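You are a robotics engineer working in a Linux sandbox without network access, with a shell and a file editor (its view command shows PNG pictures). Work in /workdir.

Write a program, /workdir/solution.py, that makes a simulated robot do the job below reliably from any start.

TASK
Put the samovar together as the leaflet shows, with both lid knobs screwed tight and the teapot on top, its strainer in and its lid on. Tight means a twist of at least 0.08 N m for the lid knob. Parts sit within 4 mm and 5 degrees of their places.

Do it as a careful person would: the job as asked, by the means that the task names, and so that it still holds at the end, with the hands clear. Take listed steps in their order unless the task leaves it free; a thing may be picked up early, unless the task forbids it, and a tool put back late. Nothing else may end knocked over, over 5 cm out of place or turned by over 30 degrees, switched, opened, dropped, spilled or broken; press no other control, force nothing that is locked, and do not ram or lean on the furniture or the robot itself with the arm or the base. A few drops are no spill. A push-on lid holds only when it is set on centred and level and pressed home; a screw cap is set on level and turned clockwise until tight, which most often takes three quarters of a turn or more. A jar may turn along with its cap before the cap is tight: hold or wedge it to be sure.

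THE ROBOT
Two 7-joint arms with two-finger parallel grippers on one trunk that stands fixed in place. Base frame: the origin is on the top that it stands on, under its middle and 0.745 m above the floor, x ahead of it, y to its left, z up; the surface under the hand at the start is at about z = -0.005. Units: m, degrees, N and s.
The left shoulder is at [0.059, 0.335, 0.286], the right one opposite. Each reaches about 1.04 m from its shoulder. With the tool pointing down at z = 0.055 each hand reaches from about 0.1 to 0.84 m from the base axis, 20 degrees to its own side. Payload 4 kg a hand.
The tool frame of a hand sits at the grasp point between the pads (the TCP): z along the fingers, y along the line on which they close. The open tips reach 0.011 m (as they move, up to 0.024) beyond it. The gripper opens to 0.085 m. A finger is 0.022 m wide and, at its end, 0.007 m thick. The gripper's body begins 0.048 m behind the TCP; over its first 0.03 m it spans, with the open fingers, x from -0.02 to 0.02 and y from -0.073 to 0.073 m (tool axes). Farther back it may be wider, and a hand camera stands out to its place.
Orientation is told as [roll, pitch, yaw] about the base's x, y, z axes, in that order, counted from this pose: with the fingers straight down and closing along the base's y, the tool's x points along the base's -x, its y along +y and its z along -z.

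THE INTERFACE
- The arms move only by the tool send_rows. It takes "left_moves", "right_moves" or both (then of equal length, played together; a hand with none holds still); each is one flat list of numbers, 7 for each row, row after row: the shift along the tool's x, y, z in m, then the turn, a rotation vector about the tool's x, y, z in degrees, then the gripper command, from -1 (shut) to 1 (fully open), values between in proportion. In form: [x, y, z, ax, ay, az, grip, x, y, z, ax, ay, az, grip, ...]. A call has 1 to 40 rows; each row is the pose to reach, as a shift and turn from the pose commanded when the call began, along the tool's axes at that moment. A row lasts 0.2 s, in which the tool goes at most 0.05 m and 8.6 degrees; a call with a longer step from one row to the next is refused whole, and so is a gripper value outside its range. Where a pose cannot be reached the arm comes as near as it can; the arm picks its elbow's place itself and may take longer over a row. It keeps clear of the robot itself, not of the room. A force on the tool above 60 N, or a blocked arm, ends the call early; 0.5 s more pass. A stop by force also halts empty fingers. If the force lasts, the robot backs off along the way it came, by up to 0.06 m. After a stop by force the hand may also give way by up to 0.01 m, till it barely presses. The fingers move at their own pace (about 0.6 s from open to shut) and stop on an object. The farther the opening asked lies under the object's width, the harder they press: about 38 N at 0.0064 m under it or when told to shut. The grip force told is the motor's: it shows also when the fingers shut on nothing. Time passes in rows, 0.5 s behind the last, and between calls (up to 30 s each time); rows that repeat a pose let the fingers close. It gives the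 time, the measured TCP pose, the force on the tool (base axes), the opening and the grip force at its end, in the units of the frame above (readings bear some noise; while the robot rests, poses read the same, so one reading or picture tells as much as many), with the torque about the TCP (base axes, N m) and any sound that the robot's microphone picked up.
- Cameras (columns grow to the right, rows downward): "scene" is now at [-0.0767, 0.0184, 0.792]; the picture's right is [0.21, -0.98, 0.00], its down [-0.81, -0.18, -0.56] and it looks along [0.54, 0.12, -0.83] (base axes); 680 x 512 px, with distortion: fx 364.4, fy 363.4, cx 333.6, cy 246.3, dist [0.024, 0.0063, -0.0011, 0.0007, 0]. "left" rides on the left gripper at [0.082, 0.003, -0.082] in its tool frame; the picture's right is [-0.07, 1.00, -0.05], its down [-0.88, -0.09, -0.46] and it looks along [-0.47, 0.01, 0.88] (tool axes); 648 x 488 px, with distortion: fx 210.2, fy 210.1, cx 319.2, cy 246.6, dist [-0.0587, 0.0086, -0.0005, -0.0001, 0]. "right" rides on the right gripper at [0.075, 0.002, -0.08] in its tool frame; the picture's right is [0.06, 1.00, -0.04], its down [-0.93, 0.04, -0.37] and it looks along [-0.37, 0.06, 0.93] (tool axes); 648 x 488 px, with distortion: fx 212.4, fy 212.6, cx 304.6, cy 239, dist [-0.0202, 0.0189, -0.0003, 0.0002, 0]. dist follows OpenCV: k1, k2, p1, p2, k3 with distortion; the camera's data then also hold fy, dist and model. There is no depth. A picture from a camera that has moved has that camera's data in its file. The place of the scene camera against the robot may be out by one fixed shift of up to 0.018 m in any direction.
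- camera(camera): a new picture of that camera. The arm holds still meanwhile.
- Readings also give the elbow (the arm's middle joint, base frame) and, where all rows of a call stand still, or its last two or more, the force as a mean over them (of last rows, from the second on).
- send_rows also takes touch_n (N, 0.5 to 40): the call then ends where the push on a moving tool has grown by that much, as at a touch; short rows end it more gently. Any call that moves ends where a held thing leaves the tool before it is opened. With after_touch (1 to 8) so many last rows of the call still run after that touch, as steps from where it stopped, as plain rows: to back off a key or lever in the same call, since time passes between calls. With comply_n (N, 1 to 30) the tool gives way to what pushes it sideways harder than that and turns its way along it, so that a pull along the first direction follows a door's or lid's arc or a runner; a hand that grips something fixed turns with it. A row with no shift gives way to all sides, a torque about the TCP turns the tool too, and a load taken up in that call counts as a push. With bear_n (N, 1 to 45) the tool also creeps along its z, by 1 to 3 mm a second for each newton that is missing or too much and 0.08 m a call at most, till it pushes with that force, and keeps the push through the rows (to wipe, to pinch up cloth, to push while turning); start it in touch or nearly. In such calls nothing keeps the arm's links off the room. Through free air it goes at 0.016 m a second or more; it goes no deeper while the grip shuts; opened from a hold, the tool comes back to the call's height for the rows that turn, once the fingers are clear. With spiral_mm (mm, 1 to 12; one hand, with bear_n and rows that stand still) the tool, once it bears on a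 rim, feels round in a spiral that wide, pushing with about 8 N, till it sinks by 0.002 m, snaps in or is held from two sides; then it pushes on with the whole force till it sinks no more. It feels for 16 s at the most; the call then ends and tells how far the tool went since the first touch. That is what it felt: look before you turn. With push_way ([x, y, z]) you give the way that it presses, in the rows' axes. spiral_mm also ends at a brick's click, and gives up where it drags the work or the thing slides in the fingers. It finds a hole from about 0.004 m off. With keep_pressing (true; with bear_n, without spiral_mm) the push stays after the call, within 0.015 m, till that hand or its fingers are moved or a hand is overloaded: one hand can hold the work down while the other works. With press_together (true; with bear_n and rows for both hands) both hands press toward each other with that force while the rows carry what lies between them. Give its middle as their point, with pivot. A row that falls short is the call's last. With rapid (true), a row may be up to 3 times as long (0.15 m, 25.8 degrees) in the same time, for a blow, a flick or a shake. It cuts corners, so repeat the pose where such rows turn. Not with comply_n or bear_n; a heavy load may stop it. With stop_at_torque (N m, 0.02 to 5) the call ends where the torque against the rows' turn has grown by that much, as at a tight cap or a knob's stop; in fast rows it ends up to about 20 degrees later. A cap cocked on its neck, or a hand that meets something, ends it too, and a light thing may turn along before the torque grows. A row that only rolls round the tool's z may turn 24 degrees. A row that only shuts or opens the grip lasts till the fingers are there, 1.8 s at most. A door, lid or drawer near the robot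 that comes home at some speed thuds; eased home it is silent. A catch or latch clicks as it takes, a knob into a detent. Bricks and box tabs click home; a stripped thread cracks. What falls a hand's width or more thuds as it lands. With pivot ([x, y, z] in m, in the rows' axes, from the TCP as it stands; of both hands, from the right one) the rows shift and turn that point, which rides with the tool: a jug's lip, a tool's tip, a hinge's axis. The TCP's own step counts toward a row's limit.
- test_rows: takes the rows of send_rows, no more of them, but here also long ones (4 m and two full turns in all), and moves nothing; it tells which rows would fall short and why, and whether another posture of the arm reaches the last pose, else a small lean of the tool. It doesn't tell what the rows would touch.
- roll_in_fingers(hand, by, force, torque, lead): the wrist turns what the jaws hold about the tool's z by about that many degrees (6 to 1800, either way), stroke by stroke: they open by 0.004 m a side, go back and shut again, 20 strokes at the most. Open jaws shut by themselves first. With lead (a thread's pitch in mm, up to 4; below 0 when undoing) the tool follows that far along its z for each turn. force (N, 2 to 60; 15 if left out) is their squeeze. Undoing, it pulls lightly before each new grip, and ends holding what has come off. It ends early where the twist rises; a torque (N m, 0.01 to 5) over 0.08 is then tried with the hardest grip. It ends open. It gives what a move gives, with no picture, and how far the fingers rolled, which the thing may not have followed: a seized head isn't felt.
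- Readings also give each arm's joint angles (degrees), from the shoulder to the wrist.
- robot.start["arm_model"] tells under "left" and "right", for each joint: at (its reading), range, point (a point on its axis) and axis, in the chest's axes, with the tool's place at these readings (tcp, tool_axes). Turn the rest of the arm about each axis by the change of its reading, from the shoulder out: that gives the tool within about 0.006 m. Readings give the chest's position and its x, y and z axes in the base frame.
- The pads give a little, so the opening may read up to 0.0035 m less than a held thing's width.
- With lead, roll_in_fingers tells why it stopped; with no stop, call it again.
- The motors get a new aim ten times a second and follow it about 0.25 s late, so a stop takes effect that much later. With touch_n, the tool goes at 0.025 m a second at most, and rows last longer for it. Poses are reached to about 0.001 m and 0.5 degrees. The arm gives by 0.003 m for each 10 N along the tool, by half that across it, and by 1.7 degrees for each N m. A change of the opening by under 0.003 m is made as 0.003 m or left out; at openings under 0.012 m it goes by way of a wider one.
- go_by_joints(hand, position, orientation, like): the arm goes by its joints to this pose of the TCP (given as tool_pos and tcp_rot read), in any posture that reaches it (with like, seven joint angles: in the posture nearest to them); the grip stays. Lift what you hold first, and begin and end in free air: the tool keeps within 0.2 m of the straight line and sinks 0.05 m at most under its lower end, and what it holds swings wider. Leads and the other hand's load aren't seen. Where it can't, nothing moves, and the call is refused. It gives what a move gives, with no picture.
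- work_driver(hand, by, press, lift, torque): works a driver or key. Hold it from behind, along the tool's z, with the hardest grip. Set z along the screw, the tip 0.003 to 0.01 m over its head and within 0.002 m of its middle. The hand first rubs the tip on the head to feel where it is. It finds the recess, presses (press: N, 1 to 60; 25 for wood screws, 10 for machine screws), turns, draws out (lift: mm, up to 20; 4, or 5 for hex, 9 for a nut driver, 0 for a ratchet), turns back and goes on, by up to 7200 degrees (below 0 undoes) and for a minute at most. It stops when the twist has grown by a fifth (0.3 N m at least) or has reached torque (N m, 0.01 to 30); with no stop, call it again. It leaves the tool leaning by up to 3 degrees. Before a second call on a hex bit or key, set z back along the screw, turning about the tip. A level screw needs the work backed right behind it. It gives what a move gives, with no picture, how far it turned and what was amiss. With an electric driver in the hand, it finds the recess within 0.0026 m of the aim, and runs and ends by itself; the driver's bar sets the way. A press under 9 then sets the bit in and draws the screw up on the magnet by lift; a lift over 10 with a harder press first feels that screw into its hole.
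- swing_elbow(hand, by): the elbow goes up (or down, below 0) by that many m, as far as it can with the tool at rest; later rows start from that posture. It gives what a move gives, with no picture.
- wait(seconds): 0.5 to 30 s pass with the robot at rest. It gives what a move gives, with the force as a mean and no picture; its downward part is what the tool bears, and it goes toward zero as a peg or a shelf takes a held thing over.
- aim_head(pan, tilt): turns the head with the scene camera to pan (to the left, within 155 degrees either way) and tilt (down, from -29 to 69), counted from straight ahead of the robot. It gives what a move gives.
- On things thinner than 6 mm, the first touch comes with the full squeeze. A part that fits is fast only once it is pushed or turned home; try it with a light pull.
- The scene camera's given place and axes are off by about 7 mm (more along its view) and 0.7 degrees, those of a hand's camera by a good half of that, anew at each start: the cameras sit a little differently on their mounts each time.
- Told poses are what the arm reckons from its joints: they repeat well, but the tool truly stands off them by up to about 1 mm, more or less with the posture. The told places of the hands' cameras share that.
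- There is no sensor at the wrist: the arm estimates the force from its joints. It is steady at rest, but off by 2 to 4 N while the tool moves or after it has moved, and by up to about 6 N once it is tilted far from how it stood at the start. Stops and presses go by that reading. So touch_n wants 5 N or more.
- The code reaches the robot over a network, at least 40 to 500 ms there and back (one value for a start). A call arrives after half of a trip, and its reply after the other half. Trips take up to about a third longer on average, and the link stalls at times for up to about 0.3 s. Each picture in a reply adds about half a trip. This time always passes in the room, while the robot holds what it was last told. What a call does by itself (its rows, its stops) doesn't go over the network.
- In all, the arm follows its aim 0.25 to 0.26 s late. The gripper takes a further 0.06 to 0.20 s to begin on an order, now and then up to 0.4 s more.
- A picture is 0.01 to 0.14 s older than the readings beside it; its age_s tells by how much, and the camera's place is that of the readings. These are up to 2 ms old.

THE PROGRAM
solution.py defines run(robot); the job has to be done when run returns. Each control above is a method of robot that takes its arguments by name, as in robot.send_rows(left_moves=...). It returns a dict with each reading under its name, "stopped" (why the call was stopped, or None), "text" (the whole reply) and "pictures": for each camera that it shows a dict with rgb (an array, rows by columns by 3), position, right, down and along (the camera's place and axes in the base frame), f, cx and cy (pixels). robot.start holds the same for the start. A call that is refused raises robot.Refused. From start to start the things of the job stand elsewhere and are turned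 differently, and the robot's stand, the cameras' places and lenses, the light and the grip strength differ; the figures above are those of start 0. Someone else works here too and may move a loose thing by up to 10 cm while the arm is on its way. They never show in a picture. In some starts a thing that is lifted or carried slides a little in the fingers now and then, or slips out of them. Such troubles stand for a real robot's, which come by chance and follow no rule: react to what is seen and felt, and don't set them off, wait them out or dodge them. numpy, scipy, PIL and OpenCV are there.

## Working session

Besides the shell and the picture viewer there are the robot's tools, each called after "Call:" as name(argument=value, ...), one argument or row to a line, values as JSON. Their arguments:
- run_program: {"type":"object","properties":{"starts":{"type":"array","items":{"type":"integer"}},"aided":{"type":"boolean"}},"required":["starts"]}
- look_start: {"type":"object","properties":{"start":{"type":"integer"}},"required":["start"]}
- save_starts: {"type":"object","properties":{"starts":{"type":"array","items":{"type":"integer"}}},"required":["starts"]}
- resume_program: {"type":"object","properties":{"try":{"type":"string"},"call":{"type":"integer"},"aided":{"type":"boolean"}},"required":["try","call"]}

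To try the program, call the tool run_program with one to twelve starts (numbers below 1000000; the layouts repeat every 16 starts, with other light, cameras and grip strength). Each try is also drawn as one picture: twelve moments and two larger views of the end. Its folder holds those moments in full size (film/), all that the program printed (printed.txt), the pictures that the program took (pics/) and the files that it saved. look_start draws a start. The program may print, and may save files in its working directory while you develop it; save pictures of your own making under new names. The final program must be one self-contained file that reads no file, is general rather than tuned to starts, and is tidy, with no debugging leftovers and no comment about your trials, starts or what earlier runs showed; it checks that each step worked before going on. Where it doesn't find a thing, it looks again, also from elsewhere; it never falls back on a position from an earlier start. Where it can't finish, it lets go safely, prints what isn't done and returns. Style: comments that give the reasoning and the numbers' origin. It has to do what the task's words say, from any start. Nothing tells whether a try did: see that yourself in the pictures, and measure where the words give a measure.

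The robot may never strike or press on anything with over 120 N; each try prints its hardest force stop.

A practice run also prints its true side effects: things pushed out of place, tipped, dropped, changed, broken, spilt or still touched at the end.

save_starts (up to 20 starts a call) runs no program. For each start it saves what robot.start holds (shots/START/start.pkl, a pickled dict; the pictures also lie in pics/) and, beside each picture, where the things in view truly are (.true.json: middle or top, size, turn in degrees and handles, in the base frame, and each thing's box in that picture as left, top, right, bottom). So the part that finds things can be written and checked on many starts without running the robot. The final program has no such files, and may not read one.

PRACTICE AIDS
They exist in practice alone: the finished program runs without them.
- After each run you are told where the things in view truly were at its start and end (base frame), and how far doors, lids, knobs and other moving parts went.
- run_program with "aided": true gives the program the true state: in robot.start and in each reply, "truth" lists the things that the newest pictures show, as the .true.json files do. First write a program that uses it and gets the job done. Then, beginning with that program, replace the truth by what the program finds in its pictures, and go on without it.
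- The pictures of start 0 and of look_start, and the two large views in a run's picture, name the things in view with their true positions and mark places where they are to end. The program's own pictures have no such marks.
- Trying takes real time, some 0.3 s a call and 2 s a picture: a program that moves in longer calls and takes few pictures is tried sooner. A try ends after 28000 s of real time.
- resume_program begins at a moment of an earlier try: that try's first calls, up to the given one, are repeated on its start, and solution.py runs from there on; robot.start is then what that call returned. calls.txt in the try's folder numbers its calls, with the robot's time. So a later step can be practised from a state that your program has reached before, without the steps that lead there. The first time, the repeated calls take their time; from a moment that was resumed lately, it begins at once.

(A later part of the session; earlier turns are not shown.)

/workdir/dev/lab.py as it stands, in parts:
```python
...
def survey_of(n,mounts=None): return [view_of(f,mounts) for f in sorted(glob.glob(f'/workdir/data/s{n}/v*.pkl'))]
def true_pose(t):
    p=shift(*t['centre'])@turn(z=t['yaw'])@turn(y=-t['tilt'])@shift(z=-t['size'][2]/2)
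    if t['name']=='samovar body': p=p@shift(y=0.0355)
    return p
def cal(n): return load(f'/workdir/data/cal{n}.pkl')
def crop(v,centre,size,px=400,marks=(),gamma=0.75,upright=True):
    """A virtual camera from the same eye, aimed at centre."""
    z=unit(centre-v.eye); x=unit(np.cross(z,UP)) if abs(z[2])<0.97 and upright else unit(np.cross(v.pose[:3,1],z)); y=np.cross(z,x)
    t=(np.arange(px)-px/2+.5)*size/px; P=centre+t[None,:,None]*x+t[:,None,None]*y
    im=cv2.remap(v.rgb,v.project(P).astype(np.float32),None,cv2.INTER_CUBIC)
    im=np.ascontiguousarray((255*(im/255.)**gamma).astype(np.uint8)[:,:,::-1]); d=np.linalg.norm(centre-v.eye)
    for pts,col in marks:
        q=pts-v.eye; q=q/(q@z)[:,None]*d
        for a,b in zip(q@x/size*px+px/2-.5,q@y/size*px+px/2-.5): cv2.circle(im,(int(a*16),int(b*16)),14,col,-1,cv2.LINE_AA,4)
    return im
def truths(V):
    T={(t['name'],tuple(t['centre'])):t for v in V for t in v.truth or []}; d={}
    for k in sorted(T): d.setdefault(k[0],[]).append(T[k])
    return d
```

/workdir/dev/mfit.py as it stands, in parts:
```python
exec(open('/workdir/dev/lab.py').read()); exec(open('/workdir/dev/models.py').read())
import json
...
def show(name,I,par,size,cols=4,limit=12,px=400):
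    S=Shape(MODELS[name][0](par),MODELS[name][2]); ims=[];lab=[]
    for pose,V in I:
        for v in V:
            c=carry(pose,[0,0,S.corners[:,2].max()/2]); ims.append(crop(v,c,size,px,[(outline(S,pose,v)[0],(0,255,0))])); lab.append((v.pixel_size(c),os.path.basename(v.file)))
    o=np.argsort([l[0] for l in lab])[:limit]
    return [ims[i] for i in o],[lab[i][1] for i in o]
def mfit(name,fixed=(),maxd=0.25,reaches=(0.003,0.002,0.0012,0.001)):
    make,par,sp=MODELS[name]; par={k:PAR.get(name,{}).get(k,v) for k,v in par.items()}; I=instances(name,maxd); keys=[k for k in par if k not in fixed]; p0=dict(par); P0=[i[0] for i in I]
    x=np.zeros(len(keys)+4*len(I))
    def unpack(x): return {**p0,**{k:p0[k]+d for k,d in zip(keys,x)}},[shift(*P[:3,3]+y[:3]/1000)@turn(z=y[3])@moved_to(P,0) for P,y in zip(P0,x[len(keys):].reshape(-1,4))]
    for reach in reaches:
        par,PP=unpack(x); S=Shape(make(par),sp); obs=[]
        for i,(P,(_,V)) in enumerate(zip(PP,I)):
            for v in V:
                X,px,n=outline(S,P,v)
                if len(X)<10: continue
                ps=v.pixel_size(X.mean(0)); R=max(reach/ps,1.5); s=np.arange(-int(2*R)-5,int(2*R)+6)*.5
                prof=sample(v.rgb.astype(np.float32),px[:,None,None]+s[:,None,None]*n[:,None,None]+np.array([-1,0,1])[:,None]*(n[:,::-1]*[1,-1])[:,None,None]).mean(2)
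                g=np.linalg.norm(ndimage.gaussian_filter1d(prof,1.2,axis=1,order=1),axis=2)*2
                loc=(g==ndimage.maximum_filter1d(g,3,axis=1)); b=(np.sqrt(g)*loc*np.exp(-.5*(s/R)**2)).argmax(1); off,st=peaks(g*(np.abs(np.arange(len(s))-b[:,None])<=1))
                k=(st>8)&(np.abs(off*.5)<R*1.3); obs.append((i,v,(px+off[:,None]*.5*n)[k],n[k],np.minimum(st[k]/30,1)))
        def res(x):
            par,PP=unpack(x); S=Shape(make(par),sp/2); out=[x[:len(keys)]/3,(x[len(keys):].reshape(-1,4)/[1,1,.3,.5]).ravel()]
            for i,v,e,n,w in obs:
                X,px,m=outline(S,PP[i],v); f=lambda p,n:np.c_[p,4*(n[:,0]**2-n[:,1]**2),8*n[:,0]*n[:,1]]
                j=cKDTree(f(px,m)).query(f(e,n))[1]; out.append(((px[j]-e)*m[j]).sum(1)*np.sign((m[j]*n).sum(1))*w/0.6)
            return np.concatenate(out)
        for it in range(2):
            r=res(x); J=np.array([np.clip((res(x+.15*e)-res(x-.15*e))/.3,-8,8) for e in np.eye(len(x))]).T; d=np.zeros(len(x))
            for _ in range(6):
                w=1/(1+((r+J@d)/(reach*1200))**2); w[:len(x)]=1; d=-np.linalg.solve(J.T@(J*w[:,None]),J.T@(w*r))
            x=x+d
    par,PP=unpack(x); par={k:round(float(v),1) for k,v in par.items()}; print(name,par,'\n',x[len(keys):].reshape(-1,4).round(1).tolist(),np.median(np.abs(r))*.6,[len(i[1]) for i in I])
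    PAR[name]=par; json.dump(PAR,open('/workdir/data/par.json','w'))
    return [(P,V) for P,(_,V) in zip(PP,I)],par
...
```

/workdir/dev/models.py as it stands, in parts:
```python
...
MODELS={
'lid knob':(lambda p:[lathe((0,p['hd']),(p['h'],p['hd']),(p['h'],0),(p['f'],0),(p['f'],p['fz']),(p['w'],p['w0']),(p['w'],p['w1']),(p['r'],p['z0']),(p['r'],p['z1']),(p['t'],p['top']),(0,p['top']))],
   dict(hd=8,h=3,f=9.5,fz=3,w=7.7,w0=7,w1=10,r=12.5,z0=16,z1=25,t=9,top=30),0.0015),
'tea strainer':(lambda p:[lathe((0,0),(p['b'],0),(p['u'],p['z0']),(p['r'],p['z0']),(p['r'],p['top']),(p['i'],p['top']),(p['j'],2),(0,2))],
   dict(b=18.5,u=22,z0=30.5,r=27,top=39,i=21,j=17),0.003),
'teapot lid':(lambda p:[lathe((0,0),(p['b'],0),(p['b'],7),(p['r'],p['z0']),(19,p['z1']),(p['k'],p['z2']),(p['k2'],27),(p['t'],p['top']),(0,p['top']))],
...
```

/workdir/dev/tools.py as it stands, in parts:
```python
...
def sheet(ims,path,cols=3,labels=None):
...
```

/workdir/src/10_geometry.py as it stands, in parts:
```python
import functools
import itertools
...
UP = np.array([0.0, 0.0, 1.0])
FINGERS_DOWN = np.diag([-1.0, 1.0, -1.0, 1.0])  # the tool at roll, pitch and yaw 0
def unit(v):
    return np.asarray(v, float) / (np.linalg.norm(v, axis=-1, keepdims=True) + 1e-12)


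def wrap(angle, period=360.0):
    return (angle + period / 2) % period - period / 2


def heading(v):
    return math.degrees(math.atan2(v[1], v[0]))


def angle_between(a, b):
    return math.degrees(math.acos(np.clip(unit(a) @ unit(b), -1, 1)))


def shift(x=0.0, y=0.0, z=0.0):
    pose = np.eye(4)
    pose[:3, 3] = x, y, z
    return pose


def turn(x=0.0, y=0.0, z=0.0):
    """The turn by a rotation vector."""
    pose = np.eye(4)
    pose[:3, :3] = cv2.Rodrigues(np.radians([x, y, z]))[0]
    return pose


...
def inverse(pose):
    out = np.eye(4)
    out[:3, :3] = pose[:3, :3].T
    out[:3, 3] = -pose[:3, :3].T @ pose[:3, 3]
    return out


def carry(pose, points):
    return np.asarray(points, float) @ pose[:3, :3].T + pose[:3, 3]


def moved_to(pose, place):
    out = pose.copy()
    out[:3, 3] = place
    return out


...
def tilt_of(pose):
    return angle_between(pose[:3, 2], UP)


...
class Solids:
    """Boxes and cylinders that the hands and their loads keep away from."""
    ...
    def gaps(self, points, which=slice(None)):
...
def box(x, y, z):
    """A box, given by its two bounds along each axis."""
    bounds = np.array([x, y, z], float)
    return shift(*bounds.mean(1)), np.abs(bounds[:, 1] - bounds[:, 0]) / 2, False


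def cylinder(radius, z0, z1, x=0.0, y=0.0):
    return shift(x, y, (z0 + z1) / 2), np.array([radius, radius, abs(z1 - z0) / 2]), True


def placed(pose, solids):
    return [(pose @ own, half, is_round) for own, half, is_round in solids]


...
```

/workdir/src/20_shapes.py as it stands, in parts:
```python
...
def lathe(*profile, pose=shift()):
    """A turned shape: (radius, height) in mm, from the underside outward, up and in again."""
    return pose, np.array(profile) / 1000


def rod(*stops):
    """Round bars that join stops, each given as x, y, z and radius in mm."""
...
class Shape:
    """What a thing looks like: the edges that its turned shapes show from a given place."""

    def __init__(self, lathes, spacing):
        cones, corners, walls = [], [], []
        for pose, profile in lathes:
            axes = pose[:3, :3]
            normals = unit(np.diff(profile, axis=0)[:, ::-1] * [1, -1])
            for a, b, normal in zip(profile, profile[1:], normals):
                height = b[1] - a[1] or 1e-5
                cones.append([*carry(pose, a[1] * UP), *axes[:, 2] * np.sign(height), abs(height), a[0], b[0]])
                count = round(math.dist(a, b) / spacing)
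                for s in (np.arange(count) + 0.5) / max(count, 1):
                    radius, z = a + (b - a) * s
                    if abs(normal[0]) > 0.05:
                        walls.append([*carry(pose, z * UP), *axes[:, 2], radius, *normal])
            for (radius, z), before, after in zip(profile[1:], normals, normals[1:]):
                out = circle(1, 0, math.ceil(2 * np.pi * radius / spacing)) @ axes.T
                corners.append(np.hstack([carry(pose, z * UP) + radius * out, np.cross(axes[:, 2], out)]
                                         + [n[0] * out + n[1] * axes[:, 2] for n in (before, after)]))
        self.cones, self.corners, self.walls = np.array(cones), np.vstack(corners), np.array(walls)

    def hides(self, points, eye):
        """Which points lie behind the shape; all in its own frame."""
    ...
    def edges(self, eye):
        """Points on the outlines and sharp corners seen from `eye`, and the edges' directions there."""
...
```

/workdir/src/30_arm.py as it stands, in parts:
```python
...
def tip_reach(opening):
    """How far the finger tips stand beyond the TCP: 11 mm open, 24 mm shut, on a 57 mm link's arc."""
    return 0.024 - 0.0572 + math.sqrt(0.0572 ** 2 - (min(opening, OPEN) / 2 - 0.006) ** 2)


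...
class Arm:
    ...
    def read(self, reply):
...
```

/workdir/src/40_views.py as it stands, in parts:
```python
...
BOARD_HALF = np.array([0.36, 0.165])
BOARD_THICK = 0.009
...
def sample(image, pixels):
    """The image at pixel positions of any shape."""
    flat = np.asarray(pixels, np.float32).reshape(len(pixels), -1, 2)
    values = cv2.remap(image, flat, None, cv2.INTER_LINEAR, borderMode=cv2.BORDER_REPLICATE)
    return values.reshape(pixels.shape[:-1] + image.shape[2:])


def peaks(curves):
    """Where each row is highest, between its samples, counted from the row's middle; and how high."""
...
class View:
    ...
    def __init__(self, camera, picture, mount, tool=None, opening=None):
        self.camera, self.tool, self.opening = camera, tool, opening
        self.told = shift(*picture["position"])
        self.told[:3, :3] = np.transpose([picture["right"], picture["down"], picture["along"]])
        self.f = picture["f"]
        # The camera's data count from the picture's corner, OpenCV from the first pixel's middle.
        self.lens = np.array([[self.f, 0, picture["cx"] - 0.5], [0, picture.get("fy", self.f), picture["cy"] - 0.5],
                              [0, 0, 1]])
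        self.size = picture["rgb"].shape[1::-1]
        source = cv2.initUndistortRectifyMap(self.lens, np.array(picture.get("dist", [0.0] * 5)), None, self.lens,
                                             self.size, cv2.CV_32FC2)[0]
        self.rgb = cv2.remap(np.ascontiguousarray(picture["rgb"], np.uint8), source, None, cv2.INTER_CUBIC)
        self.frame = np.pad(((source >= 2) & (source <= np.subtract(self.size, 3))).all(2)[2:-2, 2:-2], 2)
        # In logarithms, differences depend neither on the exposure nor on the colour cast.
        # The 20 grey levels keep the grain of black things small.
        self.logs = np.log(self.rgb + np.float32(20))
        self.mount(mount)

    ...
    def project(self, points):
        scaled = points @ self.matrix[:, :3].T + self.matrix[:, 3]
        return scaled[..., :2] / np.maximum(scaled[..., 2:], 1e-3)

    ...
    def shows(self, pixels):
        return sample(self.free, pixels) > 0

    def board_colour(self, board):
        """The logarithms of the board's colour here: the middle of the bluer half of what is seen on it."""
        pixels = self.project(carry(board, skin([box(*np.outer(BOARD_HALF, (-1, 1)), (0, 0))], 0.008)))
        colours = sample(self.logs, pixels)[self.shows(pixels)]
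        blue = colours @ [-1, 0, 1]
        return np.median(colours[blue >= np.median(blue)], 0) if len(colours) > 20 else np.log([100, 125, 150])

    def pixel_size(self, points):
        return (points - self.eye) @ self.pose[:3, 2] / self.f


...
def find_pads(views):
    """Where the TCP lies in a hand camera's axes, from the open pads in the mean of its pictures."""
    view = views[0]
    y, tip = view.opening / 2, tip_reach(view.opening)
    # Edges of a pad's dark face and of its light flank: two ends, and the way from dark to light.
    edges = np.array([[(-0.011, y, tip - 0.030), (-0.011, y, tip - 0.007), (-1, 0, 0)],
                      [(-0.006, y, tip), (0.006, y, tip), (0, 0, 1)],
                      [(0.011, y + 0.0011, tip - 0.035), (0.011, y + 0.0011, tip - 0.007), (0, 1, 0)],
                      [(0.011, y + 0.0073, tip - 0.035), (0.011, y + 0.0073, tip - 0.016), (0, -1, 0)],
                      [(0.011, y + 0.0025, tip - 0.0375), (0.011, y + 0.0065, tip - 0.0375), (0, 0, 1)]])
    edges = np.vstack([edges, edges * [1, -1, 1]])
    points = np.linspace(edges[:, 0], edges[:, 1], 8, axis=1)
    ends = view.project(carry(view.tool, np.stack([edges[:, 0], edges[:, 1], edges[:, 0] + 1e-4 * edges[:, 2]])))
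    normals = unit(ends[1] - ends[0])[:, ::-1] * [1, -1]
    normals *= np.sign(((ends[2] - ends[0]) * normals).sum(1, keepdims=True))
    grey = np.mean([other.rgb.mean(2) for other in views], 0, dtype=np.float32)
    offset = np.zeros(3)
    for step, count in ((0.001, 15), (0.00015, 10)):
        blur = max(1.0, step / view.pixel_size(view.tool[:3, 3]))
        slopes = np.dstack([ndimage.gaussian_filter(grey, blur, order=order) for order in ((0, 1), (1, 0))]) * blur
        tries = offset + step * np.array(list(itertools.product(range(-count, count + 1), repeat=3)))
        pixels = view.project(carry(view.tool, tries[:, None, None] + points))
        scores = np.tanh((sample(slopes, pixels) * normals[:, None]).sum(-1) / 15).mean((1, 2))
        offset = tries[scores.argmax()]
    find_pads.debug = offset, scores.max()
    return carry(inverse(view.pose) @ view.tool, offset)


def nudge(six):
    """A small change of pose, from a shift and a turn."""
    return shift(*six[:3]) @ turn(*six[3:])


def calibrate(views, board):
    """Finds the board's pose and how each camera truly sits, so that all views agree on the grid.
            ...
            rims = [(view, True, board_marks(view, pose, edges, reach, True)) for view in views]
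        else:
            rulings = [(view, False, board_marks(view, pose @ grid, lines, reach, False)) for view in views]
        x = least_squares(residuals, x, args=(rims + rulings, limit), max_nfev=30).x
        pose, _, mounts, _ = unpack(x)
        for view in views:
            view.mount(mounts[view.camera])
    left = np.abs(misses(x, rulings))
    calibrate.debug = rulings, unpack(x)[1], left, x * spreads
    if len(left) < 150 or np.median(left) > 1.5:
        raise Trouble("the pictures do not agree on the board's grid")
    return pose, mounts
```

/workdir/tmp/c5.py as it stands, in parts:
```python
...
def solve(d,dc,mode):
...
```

View /workdir/tmp/a.png

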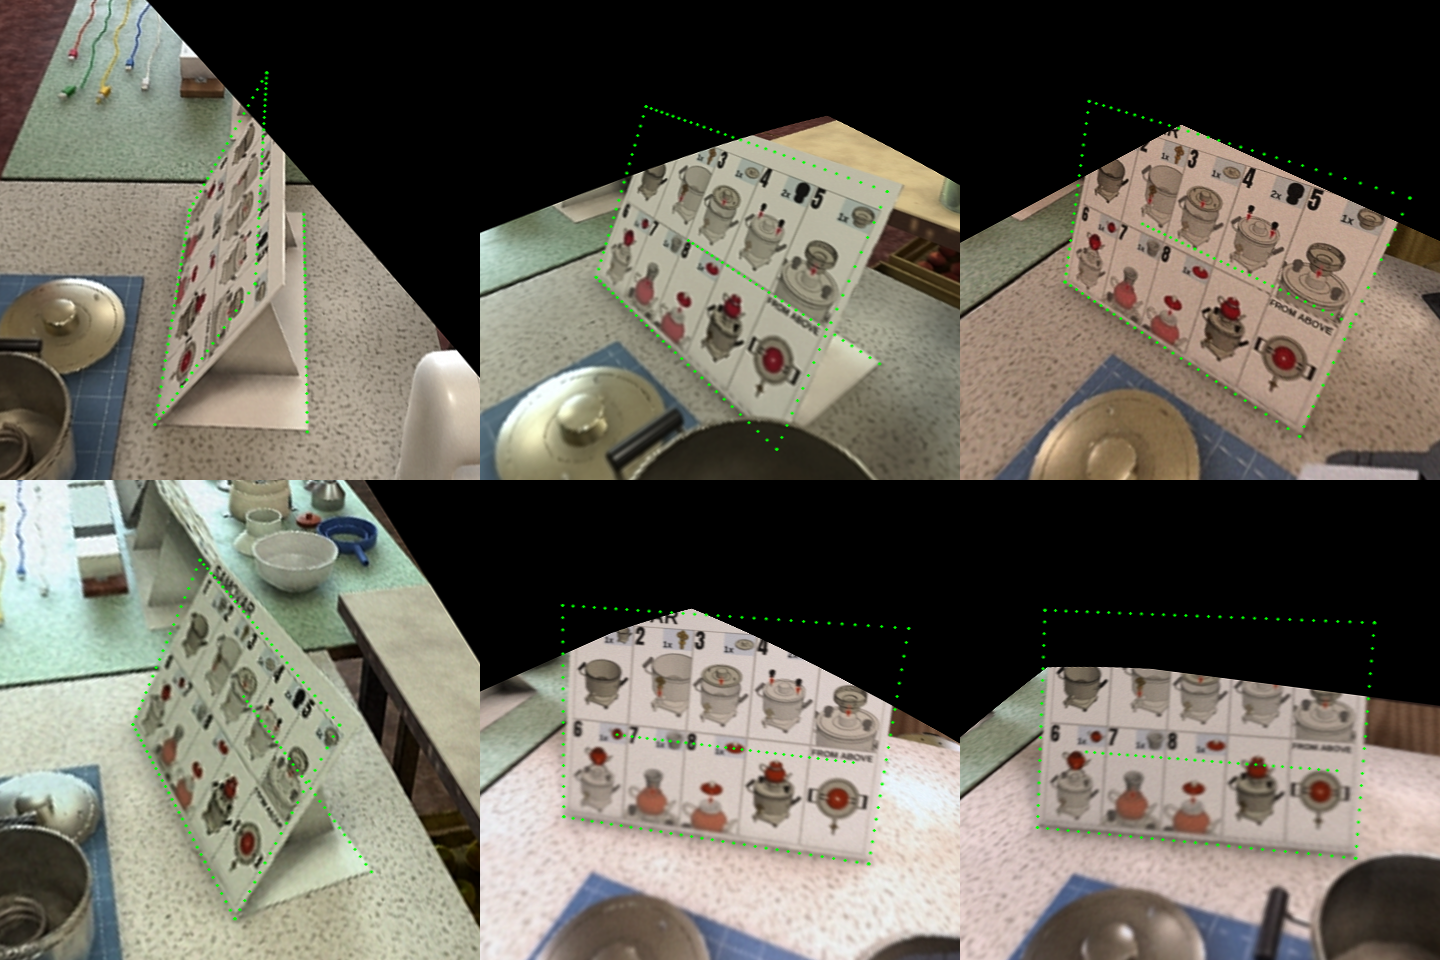

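```bash
cd /workdir && python3 - <<'E'
s=open('src/20_shapes.py').read()
s=s.replace("def __init__(self, lathes, spacing):","def __init__(self, lathes):").replace("""            axes = pose[:3, :3]
""","""            axes = pose[:3, :3]
            spacing = 0.012 * math.sqrt((np.ptp(profile, axis=0) * [2, 1]).max())  # 1 mm on a stud, 5 on the body
""")
open('src/20_shapes.py','w').write(s)
s=open('dev/mfit.py').read()
s=s.replace("Shape(MODELS[name][0](par),MODELS[name][2])","Shape(MODELS[name][0](par))").replace("Shape(make(par),sp/2)","Shape(make(par))").replace("Shape(make(par),sp)","Shape(make(par))")
open('dev/mfit.py','w').write(s)
s=open('src/40_views.py').read()
s=s.replace('''    def pixel_size(self, points):''','''    @functools.cached_property
    def grain(self):
        """The way across the edges at each pixel, as the cosine and sine of twice its angle; 0 where plain."""
        smooth = cv2.GaussianBlur(self.logs, (0, 0), 0.7)
        dx, dy = (cv2.Scharr(smooth, -1, *order) / 32 for order in ((1, 0), (0, 1)))
        xx, yy, xy = (cv2.GaussianBlur(product.mean(2), (0, 0), 0.7) for product in (dx * dx, dy * dy, dx * dy))
        return np.dstack([xx - yy, 2 * xy]) / (xx + yy + 0.025 ** 2)[..., None]

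    def pixel_size(self, points):''')
s=s.replace("    find_pads.debug = offset, scores.max()\n","").replace("    calibrate.debug = rulings, unpack(x)[1], left, x * spreads\n","")
open('src/40_views.py','w').write(s)
E
cat > src/25_parts.py <<'E'
class Kind:
    """A kind of thing. Its frame lies in the middle of its foot, with z along its axis.

    core, marks: its turned shapes. The marks are those that show how a round core is turned.
    solids: the room that it takes. period: the turn after which it looks the same (0: any).
    colour: bounds on lightness, red over green and green over blue, as logarithms against the board's.
    tilts: the turns about its x at which it can lie still. grips: see `grip`.
    """

    def __init__(self, name, core, solids, colour, marks=(), period=0, tilts=(0,), grips=()):
        self.name, self.solids, self.period, self.grips = name, solids, period, grips
        self.colour = np.transpose(colour)
        self.shape, self.core, self.marks = Shape([*core, *marks]), Shape(core), marks and Shape(marks)
        self.skin = self.shape.corners[::3, :3]
        self.middle = UP * self.shape.corners[:, 2].max() / 2
        self.radius = np.linalg.norm(self.skin - self.middle, axis=1).max()
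        self.rests = []  # with the middle over the origin
        for tilt in tilts:
            rest = turn(x=tilt) @ shift(*-self.middle)
            self.rests.append(shift(z=-carry(rest, self.shape.corners[:, :3])[:, 2].min()) @ rest if tilt else shift())


class Thing:
    """A thing of some kind, and where it is believed to be."""

    def __init__(self, kind, pose=None):
        self.kind, self.pose = kind, pose

    @property
    def middle(self):
        return carry(self.pose, self.kind.middle)


Grasp = collections.namedtuple("Grasp", "pose width opening cost")


def grip(z, width, opening, yaws=range(0, 360, 15), tilts=range(-60, 61, 15), aside=0.0, depth=0.006, cost=0.0):
    """Ways to pinch a thing across its axis at height z, with the finger tips `depth` beyond that place."""
    return [Grasp(turn(z=yaw) @ shift(0, aside, z) @ turn(y=tilt) @ FINGERS_DOWN @ shift(z=depth - tip_reach(width)),
                  width, opening, cost) for yaw in yaws for tilt in tilts]


def ring(x, z):
    """One of the four rings of the tap handle's bow."""
    return lathe((4, -3), (8.2, -3), (8.2, 3), (4, 3), (4, -3), (8.2, -3), pose=shift(x, 0, z) @ turn(x=90))


PALE = (-0.9, 2.0), (0.07, 0.4), (0.06, 0.55)
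BLACK = (-2.0, -0.2), (0.05, 0.33), (0.03, 0.35)
GOLDEN = (-1.0, 0.6), (0.2, 0.6), (0.3, 1.5)
RED = (-1.5, 0.6), (0.42, 2.0), (-0.5, 1.5)
ANY_TILT = range(-165, 181, 15)

BODY = Kind("body",
            [lathe((35, 15), (35, 45), (70, 60), (77, 80), (81, 110), (84.5, 154), (86.4, 154), (86.4, 159.3),
                   (82.7, 159.3), (74.2, 67), (0, 67))],
            [cylinder(0.087, 0.04, 0.16), box((-0.062, 0.062), (-0.062, 0.062), (0, 0.04)),
             box((-0.12, 0.12), (-0.032, 0.032), (0.115, 0.147)), box((-0.006, 0.006), (-0.157, 0), (0.055, 0.087)),
             cylinder(0.0115, 0.065, 0.0925, y=-0.1213)], PALE, period=360,
            marks=[*rod((112, -29, 139, 7.5), (112, 29, 139, 7.5)), *rod((-112, -29, 139, 7.5), (-112, 29, 139, 7.5)),
                   *rod((0, -78, 80, 6), (0, -112, 80, 6)),
                   *rod((0, -130, 80, 4.5), (0, -147.5, 78, 4.5), (0, -152.5, 56, 4.5)),
                   lathe((0, 65), (11.1, 65), (11.1, 92.3), (8.3, 92.3), (6.2, 89.3), (6.2, 67), (0, 67),
                         pose=shift(y=-0.1213))])
STUDS = 0.062, -0.062  # along the lid's x
LID = Kind("lid", [lathe((0, 0), (80, 0), (80, 7), (87.7, 7), (87.7, 10.5), (23.8, 11), (23.8, 35), (0, 35))],
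           [cylinder(0.088, 0, 0.011), cylinder(0.024, 0, 0.036), *(cylinder(0.0025, 0, 0.022, x) for x in STUDS)],
           PALE, period=180, marks=[lathe((0, 9), (2.3, 9), (2.3, 21.7), (0, 21.7), pose=shift(x)) for x in STUDS],
           grips=grip(0.026, 0.048, 0.07, tilts=range(-30, 31, 10), depth=0.007))
CROWN = Kind("crown",
             [lathe((25, 20), (25, 0), (28, 0), (28, 17.6), (46, 30.6), (46, 49.5), (43.6, 49.5), (42.6, 35),
                    (20, 33.5), (20, 20))],
             [cylinder(0.028, 0, 0.02), cylinder(0.046, 0.02, 0.05)], PALE, tilts=(0, 60, 90, 180),
             grips=grip(0.043, 0.0045, 0.025, tilts=range(-30, 31, 10), aside=0.0445)
             + grip(0.009, 0.056, 0.078, yaws=range(0, 360, 30), tilts=ANY_TILT, cost=20))
TEAPOT = Kind("teapot",
              [lathe((0, 0), (28.6, 0), (35.5, 10), (41.9, 20), (45.7, 31), (44.6, 42), (39.3, 52), (27.4, 62),
                     (27.4, 71.6), (24.9, 71.6), (24.9, 60), (40, 30), (0, 4))],
              [cylinder(0.046, 0, 0.05), cylinder(0.038, 0, 0.057), cylinder(0.028, 0, 0.072),
               box((-0.078, 0.078), (-0.007, 0.007), (0.022, 0.068))], RED, period=360,
              marks=[*rod((40, 0, 27.6, 7), (58.5, 0, 39.2, 7), (74.4, 0, 66.3, 3.6)),
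                     *rod((-36, 0, 53.5, 4), (-63, 0, 60, 4), (-73.6, 0, 45.7, 4), (-61, 0, 29, 4), (-42, 0, 26, 4))],
              grips=grip(0.068, 0.0555, 0.076, tilts=range(-30, 31, 10), depth=0.005))
STRAINER = Kind("strainer",
                [lathe((0, 0), (18.8, 0), (22.6, 30), (27, 30), (27, 38.5), (21.5, 38.5), (16.7, 2), (0, 2))],
                [cylinder(0.022, 0, 0.03), cylinder(0.027, 0.03, 0.039)], PALE, tilts=(0, 75, 180),
                grips=grip(0.036, 0.0535, 0.075, tilts=ANY_TILT, depth=0.005))
TEAPOT_LID = Kind("teapot lid",
                  [lathe((0, 0), (19, 0), (19, 7), (28, 8.7), (19, 12.3), (6.1, 15.4), (7.3, 27), (6.1, 28.5),
                         (0, 28.5))],
                  [cylinder(0.028, 0, 0.013), cylinder(0.0075, 0, 0.029)], RED, tilts=(0, 138),
                  grips=grip(0.024, 0.0145, 0.036, depth=0.005)
                  + grip(0.004, 0.038, 0.06, yaws=range(0, 360, 30), tilts=(-135, -120, 120, 135), depth=0.001)
                  + grip(0.0087, 0.056, 0.076, yaws=range(0, 360, 30), tilts=ANY_TILT, cost=20))
TAP = Kind("tap handle",
           [lathe((0, 0), (5.6, 0), (6, 19), (10.4, 19), (10.4, 22.5), (3, 22.5), (3, 27)),
            ring(0, 0.035), ring(0, 0.055), ring(0.011, 0.045), ring(-0.011, 0.045)],
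           [cylinder(0.006, 0, 0.027), cylinder(0.0105, 0.019, 0.023),
            box((-0.0195, 0.0195), (-0.003, 0.003), (0.027, 0.063))], GOLDEN, period=180, tilts=(0, 100),
           grips=grip(0.048, 0.006, 0.028, yaws=(0, 180), tilts=range(-40, 41, 10))
           + grip(0.045, 0.0385, 0.06, yaws=(90, 270), tilts=ANY_TILT, cost=8))
KNOB = Kind("lid knob",
            [lathe((0, 8), (3.1, 8), (3.1, 0), (9.3, 0), (9.3, 2), (7.6, 8.5), (12.4, 15.2), (12.4, 25), (9.7, 28.7),
                   (0, 29.5))],
            [cylinder(0.0125, 0, 0.03)], BLACK, tilts=(0, 90, 180), grips=grip(0.02, 0.025, 0.045, tilts=ANY_TILT))
BLOCK = Kind("wooden block", [lathe((0, 0), (25, 0), (25, 20), (6.5, 20), (6.5, 1), (0, 1))],
             [cylinder(0.025, 0, 0.02)], GOLDEN)
# The leaflet leans back by 30 degrees. It is known by its edges and by the rules between its ten panels.
LEAFLET = Kind("leaflet",
               [bar for x in (-210, -123, -41, 41, 123, 210) for bar in rod((x, 0, 0, 0.3), (x, 153, 265, 0.3))]
               + [bar for y, z in ((0, 0), (72, 125), (140, 243), (153, 265))
                  for bar in rod((-210, y, z, 0.3), (210, y, z, 0.3))],
               placed(turn(x=-30), [box((-0.225, 0.225), (-0.008, 0.1), (0, 0.32))])
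               + [box((-0.225, 0.225), (0.07, 0.2), (0, 0.13))], PALE, period=360)
E
sed -i 's/^import functools/import collections\nimport functools/' src/10_geometry.py
cat > src/50_finding.py <<'E'
# --------------------------------------------------------------------------------------
# Finding things: their edges are laid over the pictures and moved until they fit
# --------------------------------------------------------------------------------------

def outline(view, shape, pose, others=()):
    """The edge points that a view shows of a shape, their pixels, and the way across each edge."""
    points, tangents = shape.edges(carry(inverse(pose), view.eye))
    points, ahead = carry(pose, points), carry(pose, points + 1e-4 * tangents)
    for other in others:
        into = inverse(other.pose)
        seen = ~other.kind.shape.hides(carry(into, points + 0.002 * unit(view.eye - points)), carry(into, view.eye))
        points, ahead = points[seen], ahead[seen]
    pixels = view.project(points)
    return points, pixels, unit(view.project(ahead) - pixels)[:, ::-1] * [1, -1]


def agreement(view, pixels, across):
    """How well the picture's edges run along the given ones (from -1 to 1), and the share of them in view."""
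    x, y = across.T.astype(np.float32)
    grain, seen = sample(view.grain, pixels), view.shows(pixels)
    along = (grain[..., 0] * (x * x - y * y) + grain[..., 1] * (2 * x * y)) * seen
    return along.sum(-1) / np.maximum(seen.sum(-1), 8), seen.mean(-1)


def likeness(views, shape, pose, others=()):
    """The agreement of a shape's edges with the views that show it."""
    scores = [agreement(view, *found[1:]) for view in views if len((found := outline(view, shape, pose, others))[0])]
    return sum(score * share for score, share in scores) / (sum(share for _, share in scores) + 1e-6)


def upper_mean(scores):
    """For each column the mean over the better views; the rest may be hidden. NaN: out of the picture."""
    wanted = np.maximum(np.ceil(0.6 * np.isfinite(scores).sum(0)), min(3, len(scores))).astype(int)
    sums = np.nancumsum(-np.sort(-scores, axis=0), axis=0)
    return sums[wanted - 1, np.arange(len(wanted))] / wanted


def coloured(views, kind, places):
    """At which places most views show the kind's colour."""
    shares = []
    for view in views:
        mask = cv2.inRange(view.colours, *kind.colour) / np.float32(255)
        pixels = view.project(places)
        shares.append(np.where(view.shows(pixels), sample(cv2.GaussianBlur(mask, (0, 0), 2), pixels), np.nan))
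    return upper_mean(np.array(shares)) > 0.4


def sweep(views, kind, stances, spots):
    """Tries a kind in each stance on each spot. Gives the poses that fit best, one for each neighbourhood."""
    spots = spots[coloured(views, kind, spots + carry(stances[0], kind.middle))]
    tiles = np.unique(spots[:, :2] // 0.07, axis=0, return_inverse=True)[1].ravel()
    scores = np.zeros((len(stances), len(spots)))
    for tile, (index, stance) in itertools.product(np.unique(tiles), enumerate(stances)):
        here = spots[tiles == tile]  # within a tile the same edges are seen
        by_view = np.full((len(views), len(here)), np.nan)
        for view, row in zip(views, by_view):
            if not view.shows(view.project(here + carry(stance, kind.middle))).any():
                continue
            points, _, across = outline(view, kind.core, shift(*here.mean(0)) @ stance)
            some = slice(None, None, len(points) // 70 + 1)
            score, share = agreement(view, view.project((here - here.mean(0))[:, None] + points[some]), across[some])
            row[:] = np.where(share > 0.4, score, np.nan)
        scores[index, tiles == tile] = upper_mean(by_view)
    poses = []
    while len(poses) < 4 and scores.max(initial=0) > 0.12:
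        index, spot = np.unravel_index(scores.argmax(), scores.shape)
        poses.append(shift(*spots[spot]) @ stances[index])
        scores[:, np.linalg.norm(spots - spots[spot], axis=1) < 0.02] = 0
    return poses


def spun(views, kind, pose, others):
    """The pose turned about its axis so that the marks fit best."""
    step = 2.5 if kind is LID else 5  # the studs are thin
    return max((pose @ turn(z=yaw) for yaw in np.arange(0, kind.period, step)),
               key=lambda turned: likeness(views, kind.marks, turned, [*others, Thing(kind, turned)]))


def nearest_edges(view, pixels, across, reach):
    """How many pixels across the picture's nearest clear edge lies, and how far it is trusted (0 to 1)."""
    steps = np.arange(-int(2 * reach) - 5, int(2 * reach) + 6) / 2
    along = across[:, ::-1] * [1, -1]
    lines = pixels[:, None] + steps[:, None] * across[:, None]
    colours = np.mean([sample(view.rgb, lines + side * along[:, None]) for side in (-1, 0, 1)], 0)
    slopes = 2 * np.linalg.norm(ndimage.gaussian_filter1d(colours, 1.2, axis=1, order=1), axis=2)
    crests = slopes == ndimage.maximum_filter1d(slopes, 3, axis=1)
    best = (np.sqrt(slopes) * crests * np.exp(-(steps / reach) ** 2 / 2)).argmax(1)
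    found, strength = peaks(slopes * (np.abs(np.arange(len(steps)) - best[:, None]) <= 1))
    there = pixels + found[:, None] / 2 * across
    parallel = (sample(view.grain, there) * np.stack([across[:, 0] ** 2 - across[:, 1] ** 2, 2 * across.prod(1)], 1))
    trust = np.minimum(strength / 25, 1) * np.clip(2 * parallel.sum(1), 0, 1)
    return found / 2, trust * view.shows(pixels) * view.shows(there) * (np.abs(found / 2) < 1.4 * reach)


def fit(views, shape, pose, frame, spreads, others=(), reach=0.005):
    """Moves a pose until the shape's edges lie on the pictures' edges.

    `spreads` tell how far it may be out: along, then about the axes of `frame`.
    """
    def moved(x):
        return frame @ nudge(x * spreads) @ inverse(frame)

    x = np.zeros(6)
    for span in np.geomspace(reach, 0.001, 5):
        slopes, misses, weights, limits = [np.zeros((0, 6))], [[]], [[]], [[]]
        changes = [moved(x + 0.01 * axis) @ inverse(moved(x)) for axis in np.eye(6)]
        for view in views:
            points, pixels, across = outline(view, shape, moved(x) @ pose, others)
            if len(points) < 6 or not view.shows(pixels).any():
                continue
            size = max(view.pixel_size(points.mean(0)), 0.0002)
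            miss, trust = nearest_edges(view, pixels, across, max(span / size, 1.5))
            slopes.append(np.transpose([((view.project(carry(change, points)) - pixels) * across).sum(1) / 0.01
                                        for change in changes]))
            misses.append(miss)
            # The points of one view share their errors (0.3 pixels, 0.3 mm), so they count as 20 at most.
            weights.append(trust * min(1, 20 / (trust.sum() + 1e-6)) / (0.3 ** 2 + (0.0003 / size) ** 2))
            limits.append(np.full(len(miss), max(span / size / 2, 0.8)))
        slopes, misses, weights, limits = map(np.concatenate, (slopes, misses, weights, limits))
        step = np.zeros(6)
        for _ in range(5):
            weighed = slopes.T * weights / (1 + ((misses - slopes @ step) / limits) ** 2)
            step = np.linalg.solve(weighed @ slopes + np.eye(6), weighed @ misses - x)
        x += step
    return moved(x) @ pose
E
python3 - <<'E'
s=open('/workdir/src/40_views.py').read()
s=s.replace("""        self.rgb = cv2.remap(np.ascontiguousarray(picture["rgb"], np.uint8), source, None, cv2.INTER_CUBIC)
""","""        self.rgb = np.float32(cv2.remap(np.ascontiguousarray(picture["rgb"], np.uint8), source, None, cv2.INTER_CUBIC))
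""").replace("np.log(self.rgb + np.float32(20))","np.log(self.rgb + 20)")
s=s.replace("""    flat = np.asarray(pixels, np.float32).reshape(len(pixels), -1, 2)
    values = cv2.remap(image, flat, None, cv2.INTER_LINEAR, borderMode=cv2.BORDER_REPLICATE)
    return values.reshape(pixels.shape[:-1] + image.shape[2:])""","""    count = pixels.size // 2
    rows = np.zeros((count // 256 + 1, 256, 2), np.float32)  # OpenCV takes no very long rows
    rows.reshape(-1, 2)[:count] = pixels.reshape(-1, 2)
    values = cv2.remap(image, rows, None, cv2.INTER_LINEAR, borderMode=cv2.BORDER_REPLICATE)
    return values.reshape(-1, *image.shape[2:])[:count].reshape(pixels.shape[:-1] + image.shape[2:])""")
s=s.replace('''    @functools.cached_property
    def grain''','''    def balance(self, board_colour):
        """Sets the colours as lightness, red over green and green over blue, each against the board's."""
        self.colours = np.float32((self.logs - board_colour) @ [[1 / 3, 1, 0], [1 / 3, -1, 1], [1 / 3, 0, -1]])

    @functools.cached_property
    def grain''')
open('/workdir/src/40_views.py','w').write(s)
s=open('/workdir/dev/lab.py').read()
s=s.replace("(255*(im/255.)**gamma)","(255*(im.clip(0,255)/255.)**gamma)")
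open('/workdir/dev/lab.py','w').write(s)
E
cat > tmp/f1.py <<'E'
exec(open('/workdir/dev/lab.py').read())
cv2.setNumThreads(1)
NAMES={BODY:'samovar body',LID:'samovar lid',TEAPOT:'dotted teapot',CROWN:'samovar crown',BLOCK:'wooden block',TEAPOT_LID:'teapot lid',STRAINER:'tea strainer',TAP:'tap handle',KNOB:'lid knob',LEAFLET:'samovar leaflet'}
def spots_of(B,xs,ys,step=0.004):
    g=np.stack(np.meshgrid(np.arange(*xs,step),np.arange(*ys,step),[0.]),-1).reshape(-1,3); g[(np.abs(g[:,:2])>BOARD_HALF).any(1),2]=-BOARD_THICK
    return carry(B,g)
for n in map(int,sys.argv[1:]):
    B,M,_=cal(n); V=survey_of(n,M); T=truths(V)
    if abs(wrap(heading(B[:,0])-T['samovar body'][0]['yaw']))>90: B=B@turn(z=180)
    for v in V: v.balance(v.board_colour(B))
    W=[]
    for kind,name in NAMES.items():
        t0=time.time()
        S=spots_of(B,(-0.55,0.55),(-0.3,0.3))
        rests=kind.rests if kind is KNOB else kind.rests[:1]
        st=[turn(z=y)@r for r in rests for y in (range(0,360,24) if 5<tilt_of(r)<175 else range(0,180,30) if kind is TAP else [0])]
        if kind is LEAFLET: S=spots_of(B,(-0.5,0.5),(0.17,0.35),0.005); st=[moved_to(B,0)@turn(z=y) for y in range(-16,17,2)]
        if W and kind is not LEAFLET: S=S[Solids([s for w in W for s in placed(w.pose,w.kind.solids)]).gaps(S+kind.middle).min(0)>0.005]
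        C=sweep(V,kind,st,S); t1=time.time(); out=[]
        for P in C:
            P=fit(V,kind.core,P,shift(*carry(P,kind.middle)),np.array([.01,.01,.001,.3,.3,20]),W)
            out.append((likeness(V,kind.core,P,W),P))
        out.sort(key=lambda o:-o[0]); txt=''
        for i,(q,P) in enumerate(out):
            if i<(2 if kind is KNOB else 1):
                if kind.marks: P=spun(V,kind,P,W); P=fit(V,kind.shape,P,shift(*carry(P,kind.middle)),np.array([.01,.01,.001,.3,.3,20]),W)
                W.append(Thing(kind,P))
            t=min(T[name],key=lambda t:np.linalg.norm(carry(true_pose(t),kind.middle)-carry(P,kind.middle))); Q=true_pose(t)@(shift(y=-0.0965) if kind is LEAFLET else shift())
            e=(carry(P,kind.middle)-carry(Q,kind.middle))*1000
            txt+=f' {q:.2f}'+(f'{e.round(1)} a{angle_between(P[:3,2],Q[:3,2]):.0f}'+(f' y{wrap(heading(P[:,0])-t["yaw"],kind.period):.1f}' if kind.period else '') if np.linalg.norm(e)<15 else 'x')
        print(n,f'{kind.name:12s} {t1-t0:.1f}+{time.time()-t1:.1f}s',txt,flush=True)
E
export OMP_NUM_THREADS=1 OPENBLAS_NUM_THREADS=1; (timeout 500 python3 tmp/f1.py 0 > tmp/o1.txt 2>&1 &  timeout 500 python3 tmp/f1.py 2 > tmp/o2.txt 2>&1; wait); cat tmp/o1.txt tmp/o2.txt
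```

```text
Traceback (most recent call last):
  File "/workdir/tmp/f1.py", line 1, in <module>
    exec(open('/workdir/dev/lab.py').read())
    ~~~~^^^^^^^^^^^^^^^^^^^^^^^^^^^^^^^^^^^^
  File "<string>", line 4, in <module>
  File "/workdir/src/25_parts.py", line 69, in <module>
    grips=grip(0.026, 0.048, 0.07, tilts=range(-30, 31, 10), depth=0.007))
          ~~~~^^^^^^^^^^^^^^^^^^^^^^^^^^^^^^^^^^^^^^^^^^^^^^^^^^^^^^^^^^^
  File "/workdir/src/25_parts.py", line 39, in grip
    return [Grasp(turn(z=yaw) @ shift(0, aside, z) @ turn(y=tilt) @ FINGERS_DOWN @ shift(z=depth - tip_reach(width)),
                                                                                                   ^^^^^^^^^
NameError: name 'tip_reach' is not defined
Traceback (most recent call last):
  File "/workdir/tmp/f1.py", line 1, in <module>
    exec(open('/workdir/dev/lab.py').read())
    ~~~~^^^^^^^^^^^^^^^^^^^^^^^^^^^^^^^^^^^^
  File "<string>", line 4, in <module>
  File "/workdir/src/25_parts.py", line 69, in <module>
    grips=grip(0.026, 0.048, 0.07, tilts=range(-30, 31, 10), depth=0.007))
          ~~~~^^^^^^^^^^^^^^^^^^^^^^^^^^^^^^^^^^^^^^^^^^^^^^^^^^^^^^^^^^^
  File "/workdir/src/25_parts.py", line 39, in grip
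    return [Grasp(turn(z=yaw) @ shift(0, aside, z) @ turn(y=tilt) @ FINGERS_DOWN @ shift(z=depth - tip_reach(width)),
                                                                                                   ^^^^^^^^^
NameError: name 'tip_reach' is not defined
```

```bash
cd /workdir && mv src/30_arm.py src/15_arm.py && export OMP_NUM_THREADS=1 OPENBLAS_NUM_THREADS=1; (timeout 500 python3 tmp/f1.py 0 > tmp/o1.txt 2>&1 &  timeout 500 python3 tmp/f1.py 2 > tmp/o2.txt 2>&1; wait); cat tmp/o1.txt tmp/o2.txt
```

```text
0 body         1.5+1.0s  0.83[-1.   0.5 -1. ] a1 y-0.1 0.28x 0.24x 0.23x
0 lid          1.1+0.7s  0.78[ 0.   0.7 -0.2] a0 y0.3 0.37[ 2.7 12.  -2.9] a0 y-78.3 0.31x 0.26x
0 teapot       0.5+1.1s  0.52[-0.8  0.7  0.1] a0 y0.4 0.31x 0.16x 0.14x
0 crown        1.3+0.5s  0.81[-0.9  0.2 -0.3] a0 0.41[-3.7 13.2  1.2] a0 0.29x 0.27x
0 wooden block 0.1+0.3s  0.82[-0.1  0.8 -0.2] a1 0.19x 0.12x 0.12x
0 teapot lid   0.4+0.3s  0.76[-0.4 -0.2  1. ] a0 0.20x 0.12x 0.10x
0 strainer     1.1+0.4s  0.66[ 0.5 -0.6 -0.4] a1 0.27x 0.25x 0.24x
0 tap handle   0.9+0.6s  0.34x 0.33x 0.26x 0.23x
0 lid knob     3.6+0.4s  0.50[ 0.2  0.4 -1.1] a1 0.48[-0.4  1.3 -0.1] a2 0.23x 0.16x
0 leaflet      8.8+1.5s  0.58[ 1.3  1.8 -1.1] a1 y0.3 0.45x 0.40x 0.40[  1.2 -13.2   2. ] a1 y0.6
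2 body         1.7+1.0s  0.80[-0.1  0.2 -2.8] a0 y-0.4 0.27x 0.25x 0.23x
2 lid          1.3+0.7s  0.71[-0.2 -0.2 -0.7] a1 y0.8 0.34[  4.1 -14.1  -1.7] a1 y60.4 0.32x 0.31[14.  -2.2 -4. ] a1 y46.7
2 teapot       0.1+1.1s  0.52[-0.9  0.3 -1.7] a1 y0.9 0.30x 0.19x 0.16x
2 crown        1.5+0.5s  0.78[ 0.2  1.  -2.7] a0 0.26x 0.26x 0.21x
2 wooden block 0.4+0.3s  0.77[ 1.   0.1 -0.9] a0 0.15x 0.14x 0.14x
2 teapot lid   0.1+0.3s  0.42[-0.3  3.1 -2.3] a29 0.20[ 8.8 -9.8  1.7] a30 0.17x 0.15x
2 strainer     1.2+0.4s  0.62[ 0.3 -0.9 -0.3] a1 0.23x 0.19x 0.17x
2 tap handle   2.7+0.6s  0.22x 0.20x 0.17x 0.14x
2 lid knob     5.0+0.4s  0.55[ 1.1  0.1 -0.9] a1 0.46[ 0.9  3.7 -5.8] a109 0.21x 0.04x
2 leaflet      8.1+1.5s  0.55[ 2.7 -0.2 -0.9] a1 y-0.5 0.46x 0.43x 0.32x
```

```bash
cd /workdir && export OMP_NUM_THREADS=1 OPENBLAS_NUM_THREADS=1; timeout 500 python3 - <<'E'
exec(open('/workdir/dev/lab.py').read())
ims=[];lab=[]
for n in (0,2):
    B,M,_=cal(n); V=survey_of(n,M); T=truths(V); t=T['tap handle'][0]; P=true_pose(t); print(t,B[2,3],T['blue board'][0]['foot_top_z'],T['samovar body'][0]['foot_top_z'])
    for v in V: v.balance(v.board_colour(B))
    print(likeness(V,TAP.shape,P),coloured(V,TAP,carry(P,[TAP.middle,[0,0,0.045]])))
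    for v in V[:8]: ims.append(crop(v,carry(P,TAP.middle),0.1,190,[(outline(v,TAP.shape,P)[0][::3],(0,255,0))])); lab.append('%.2f'%likeness([v],TAP.shape,P))
sheet(ims,'/workdir/tmp/a.png',cols=8,labels=lab)
E
```

```text
{'name': 'tap handle', 'centre': [0.54, 0.147, 0.036], 'size': [0.038, 0.021, 0.064], 'yaw': -46.0, 'tilt': 0, 'foot_top_z': [0.004, 0.068]} 0.00384685897651169 [-0.005, 0.004] [0.004, 0.164]
0.2921679166144949 [ True  True]
{'name': 'tap handle', 'centre': [0.516, 0.159, 0.032], 'size': [0.038, 0.021, 0.064], 'yaw': -39.0, 'tilt': 0, 'foot_top_z': [0.0, 0.064]} -0.0006621164446779799 [-0.009, 0.0] [0.0, 0.16]
0.26768726223381417 [ True  True]
```

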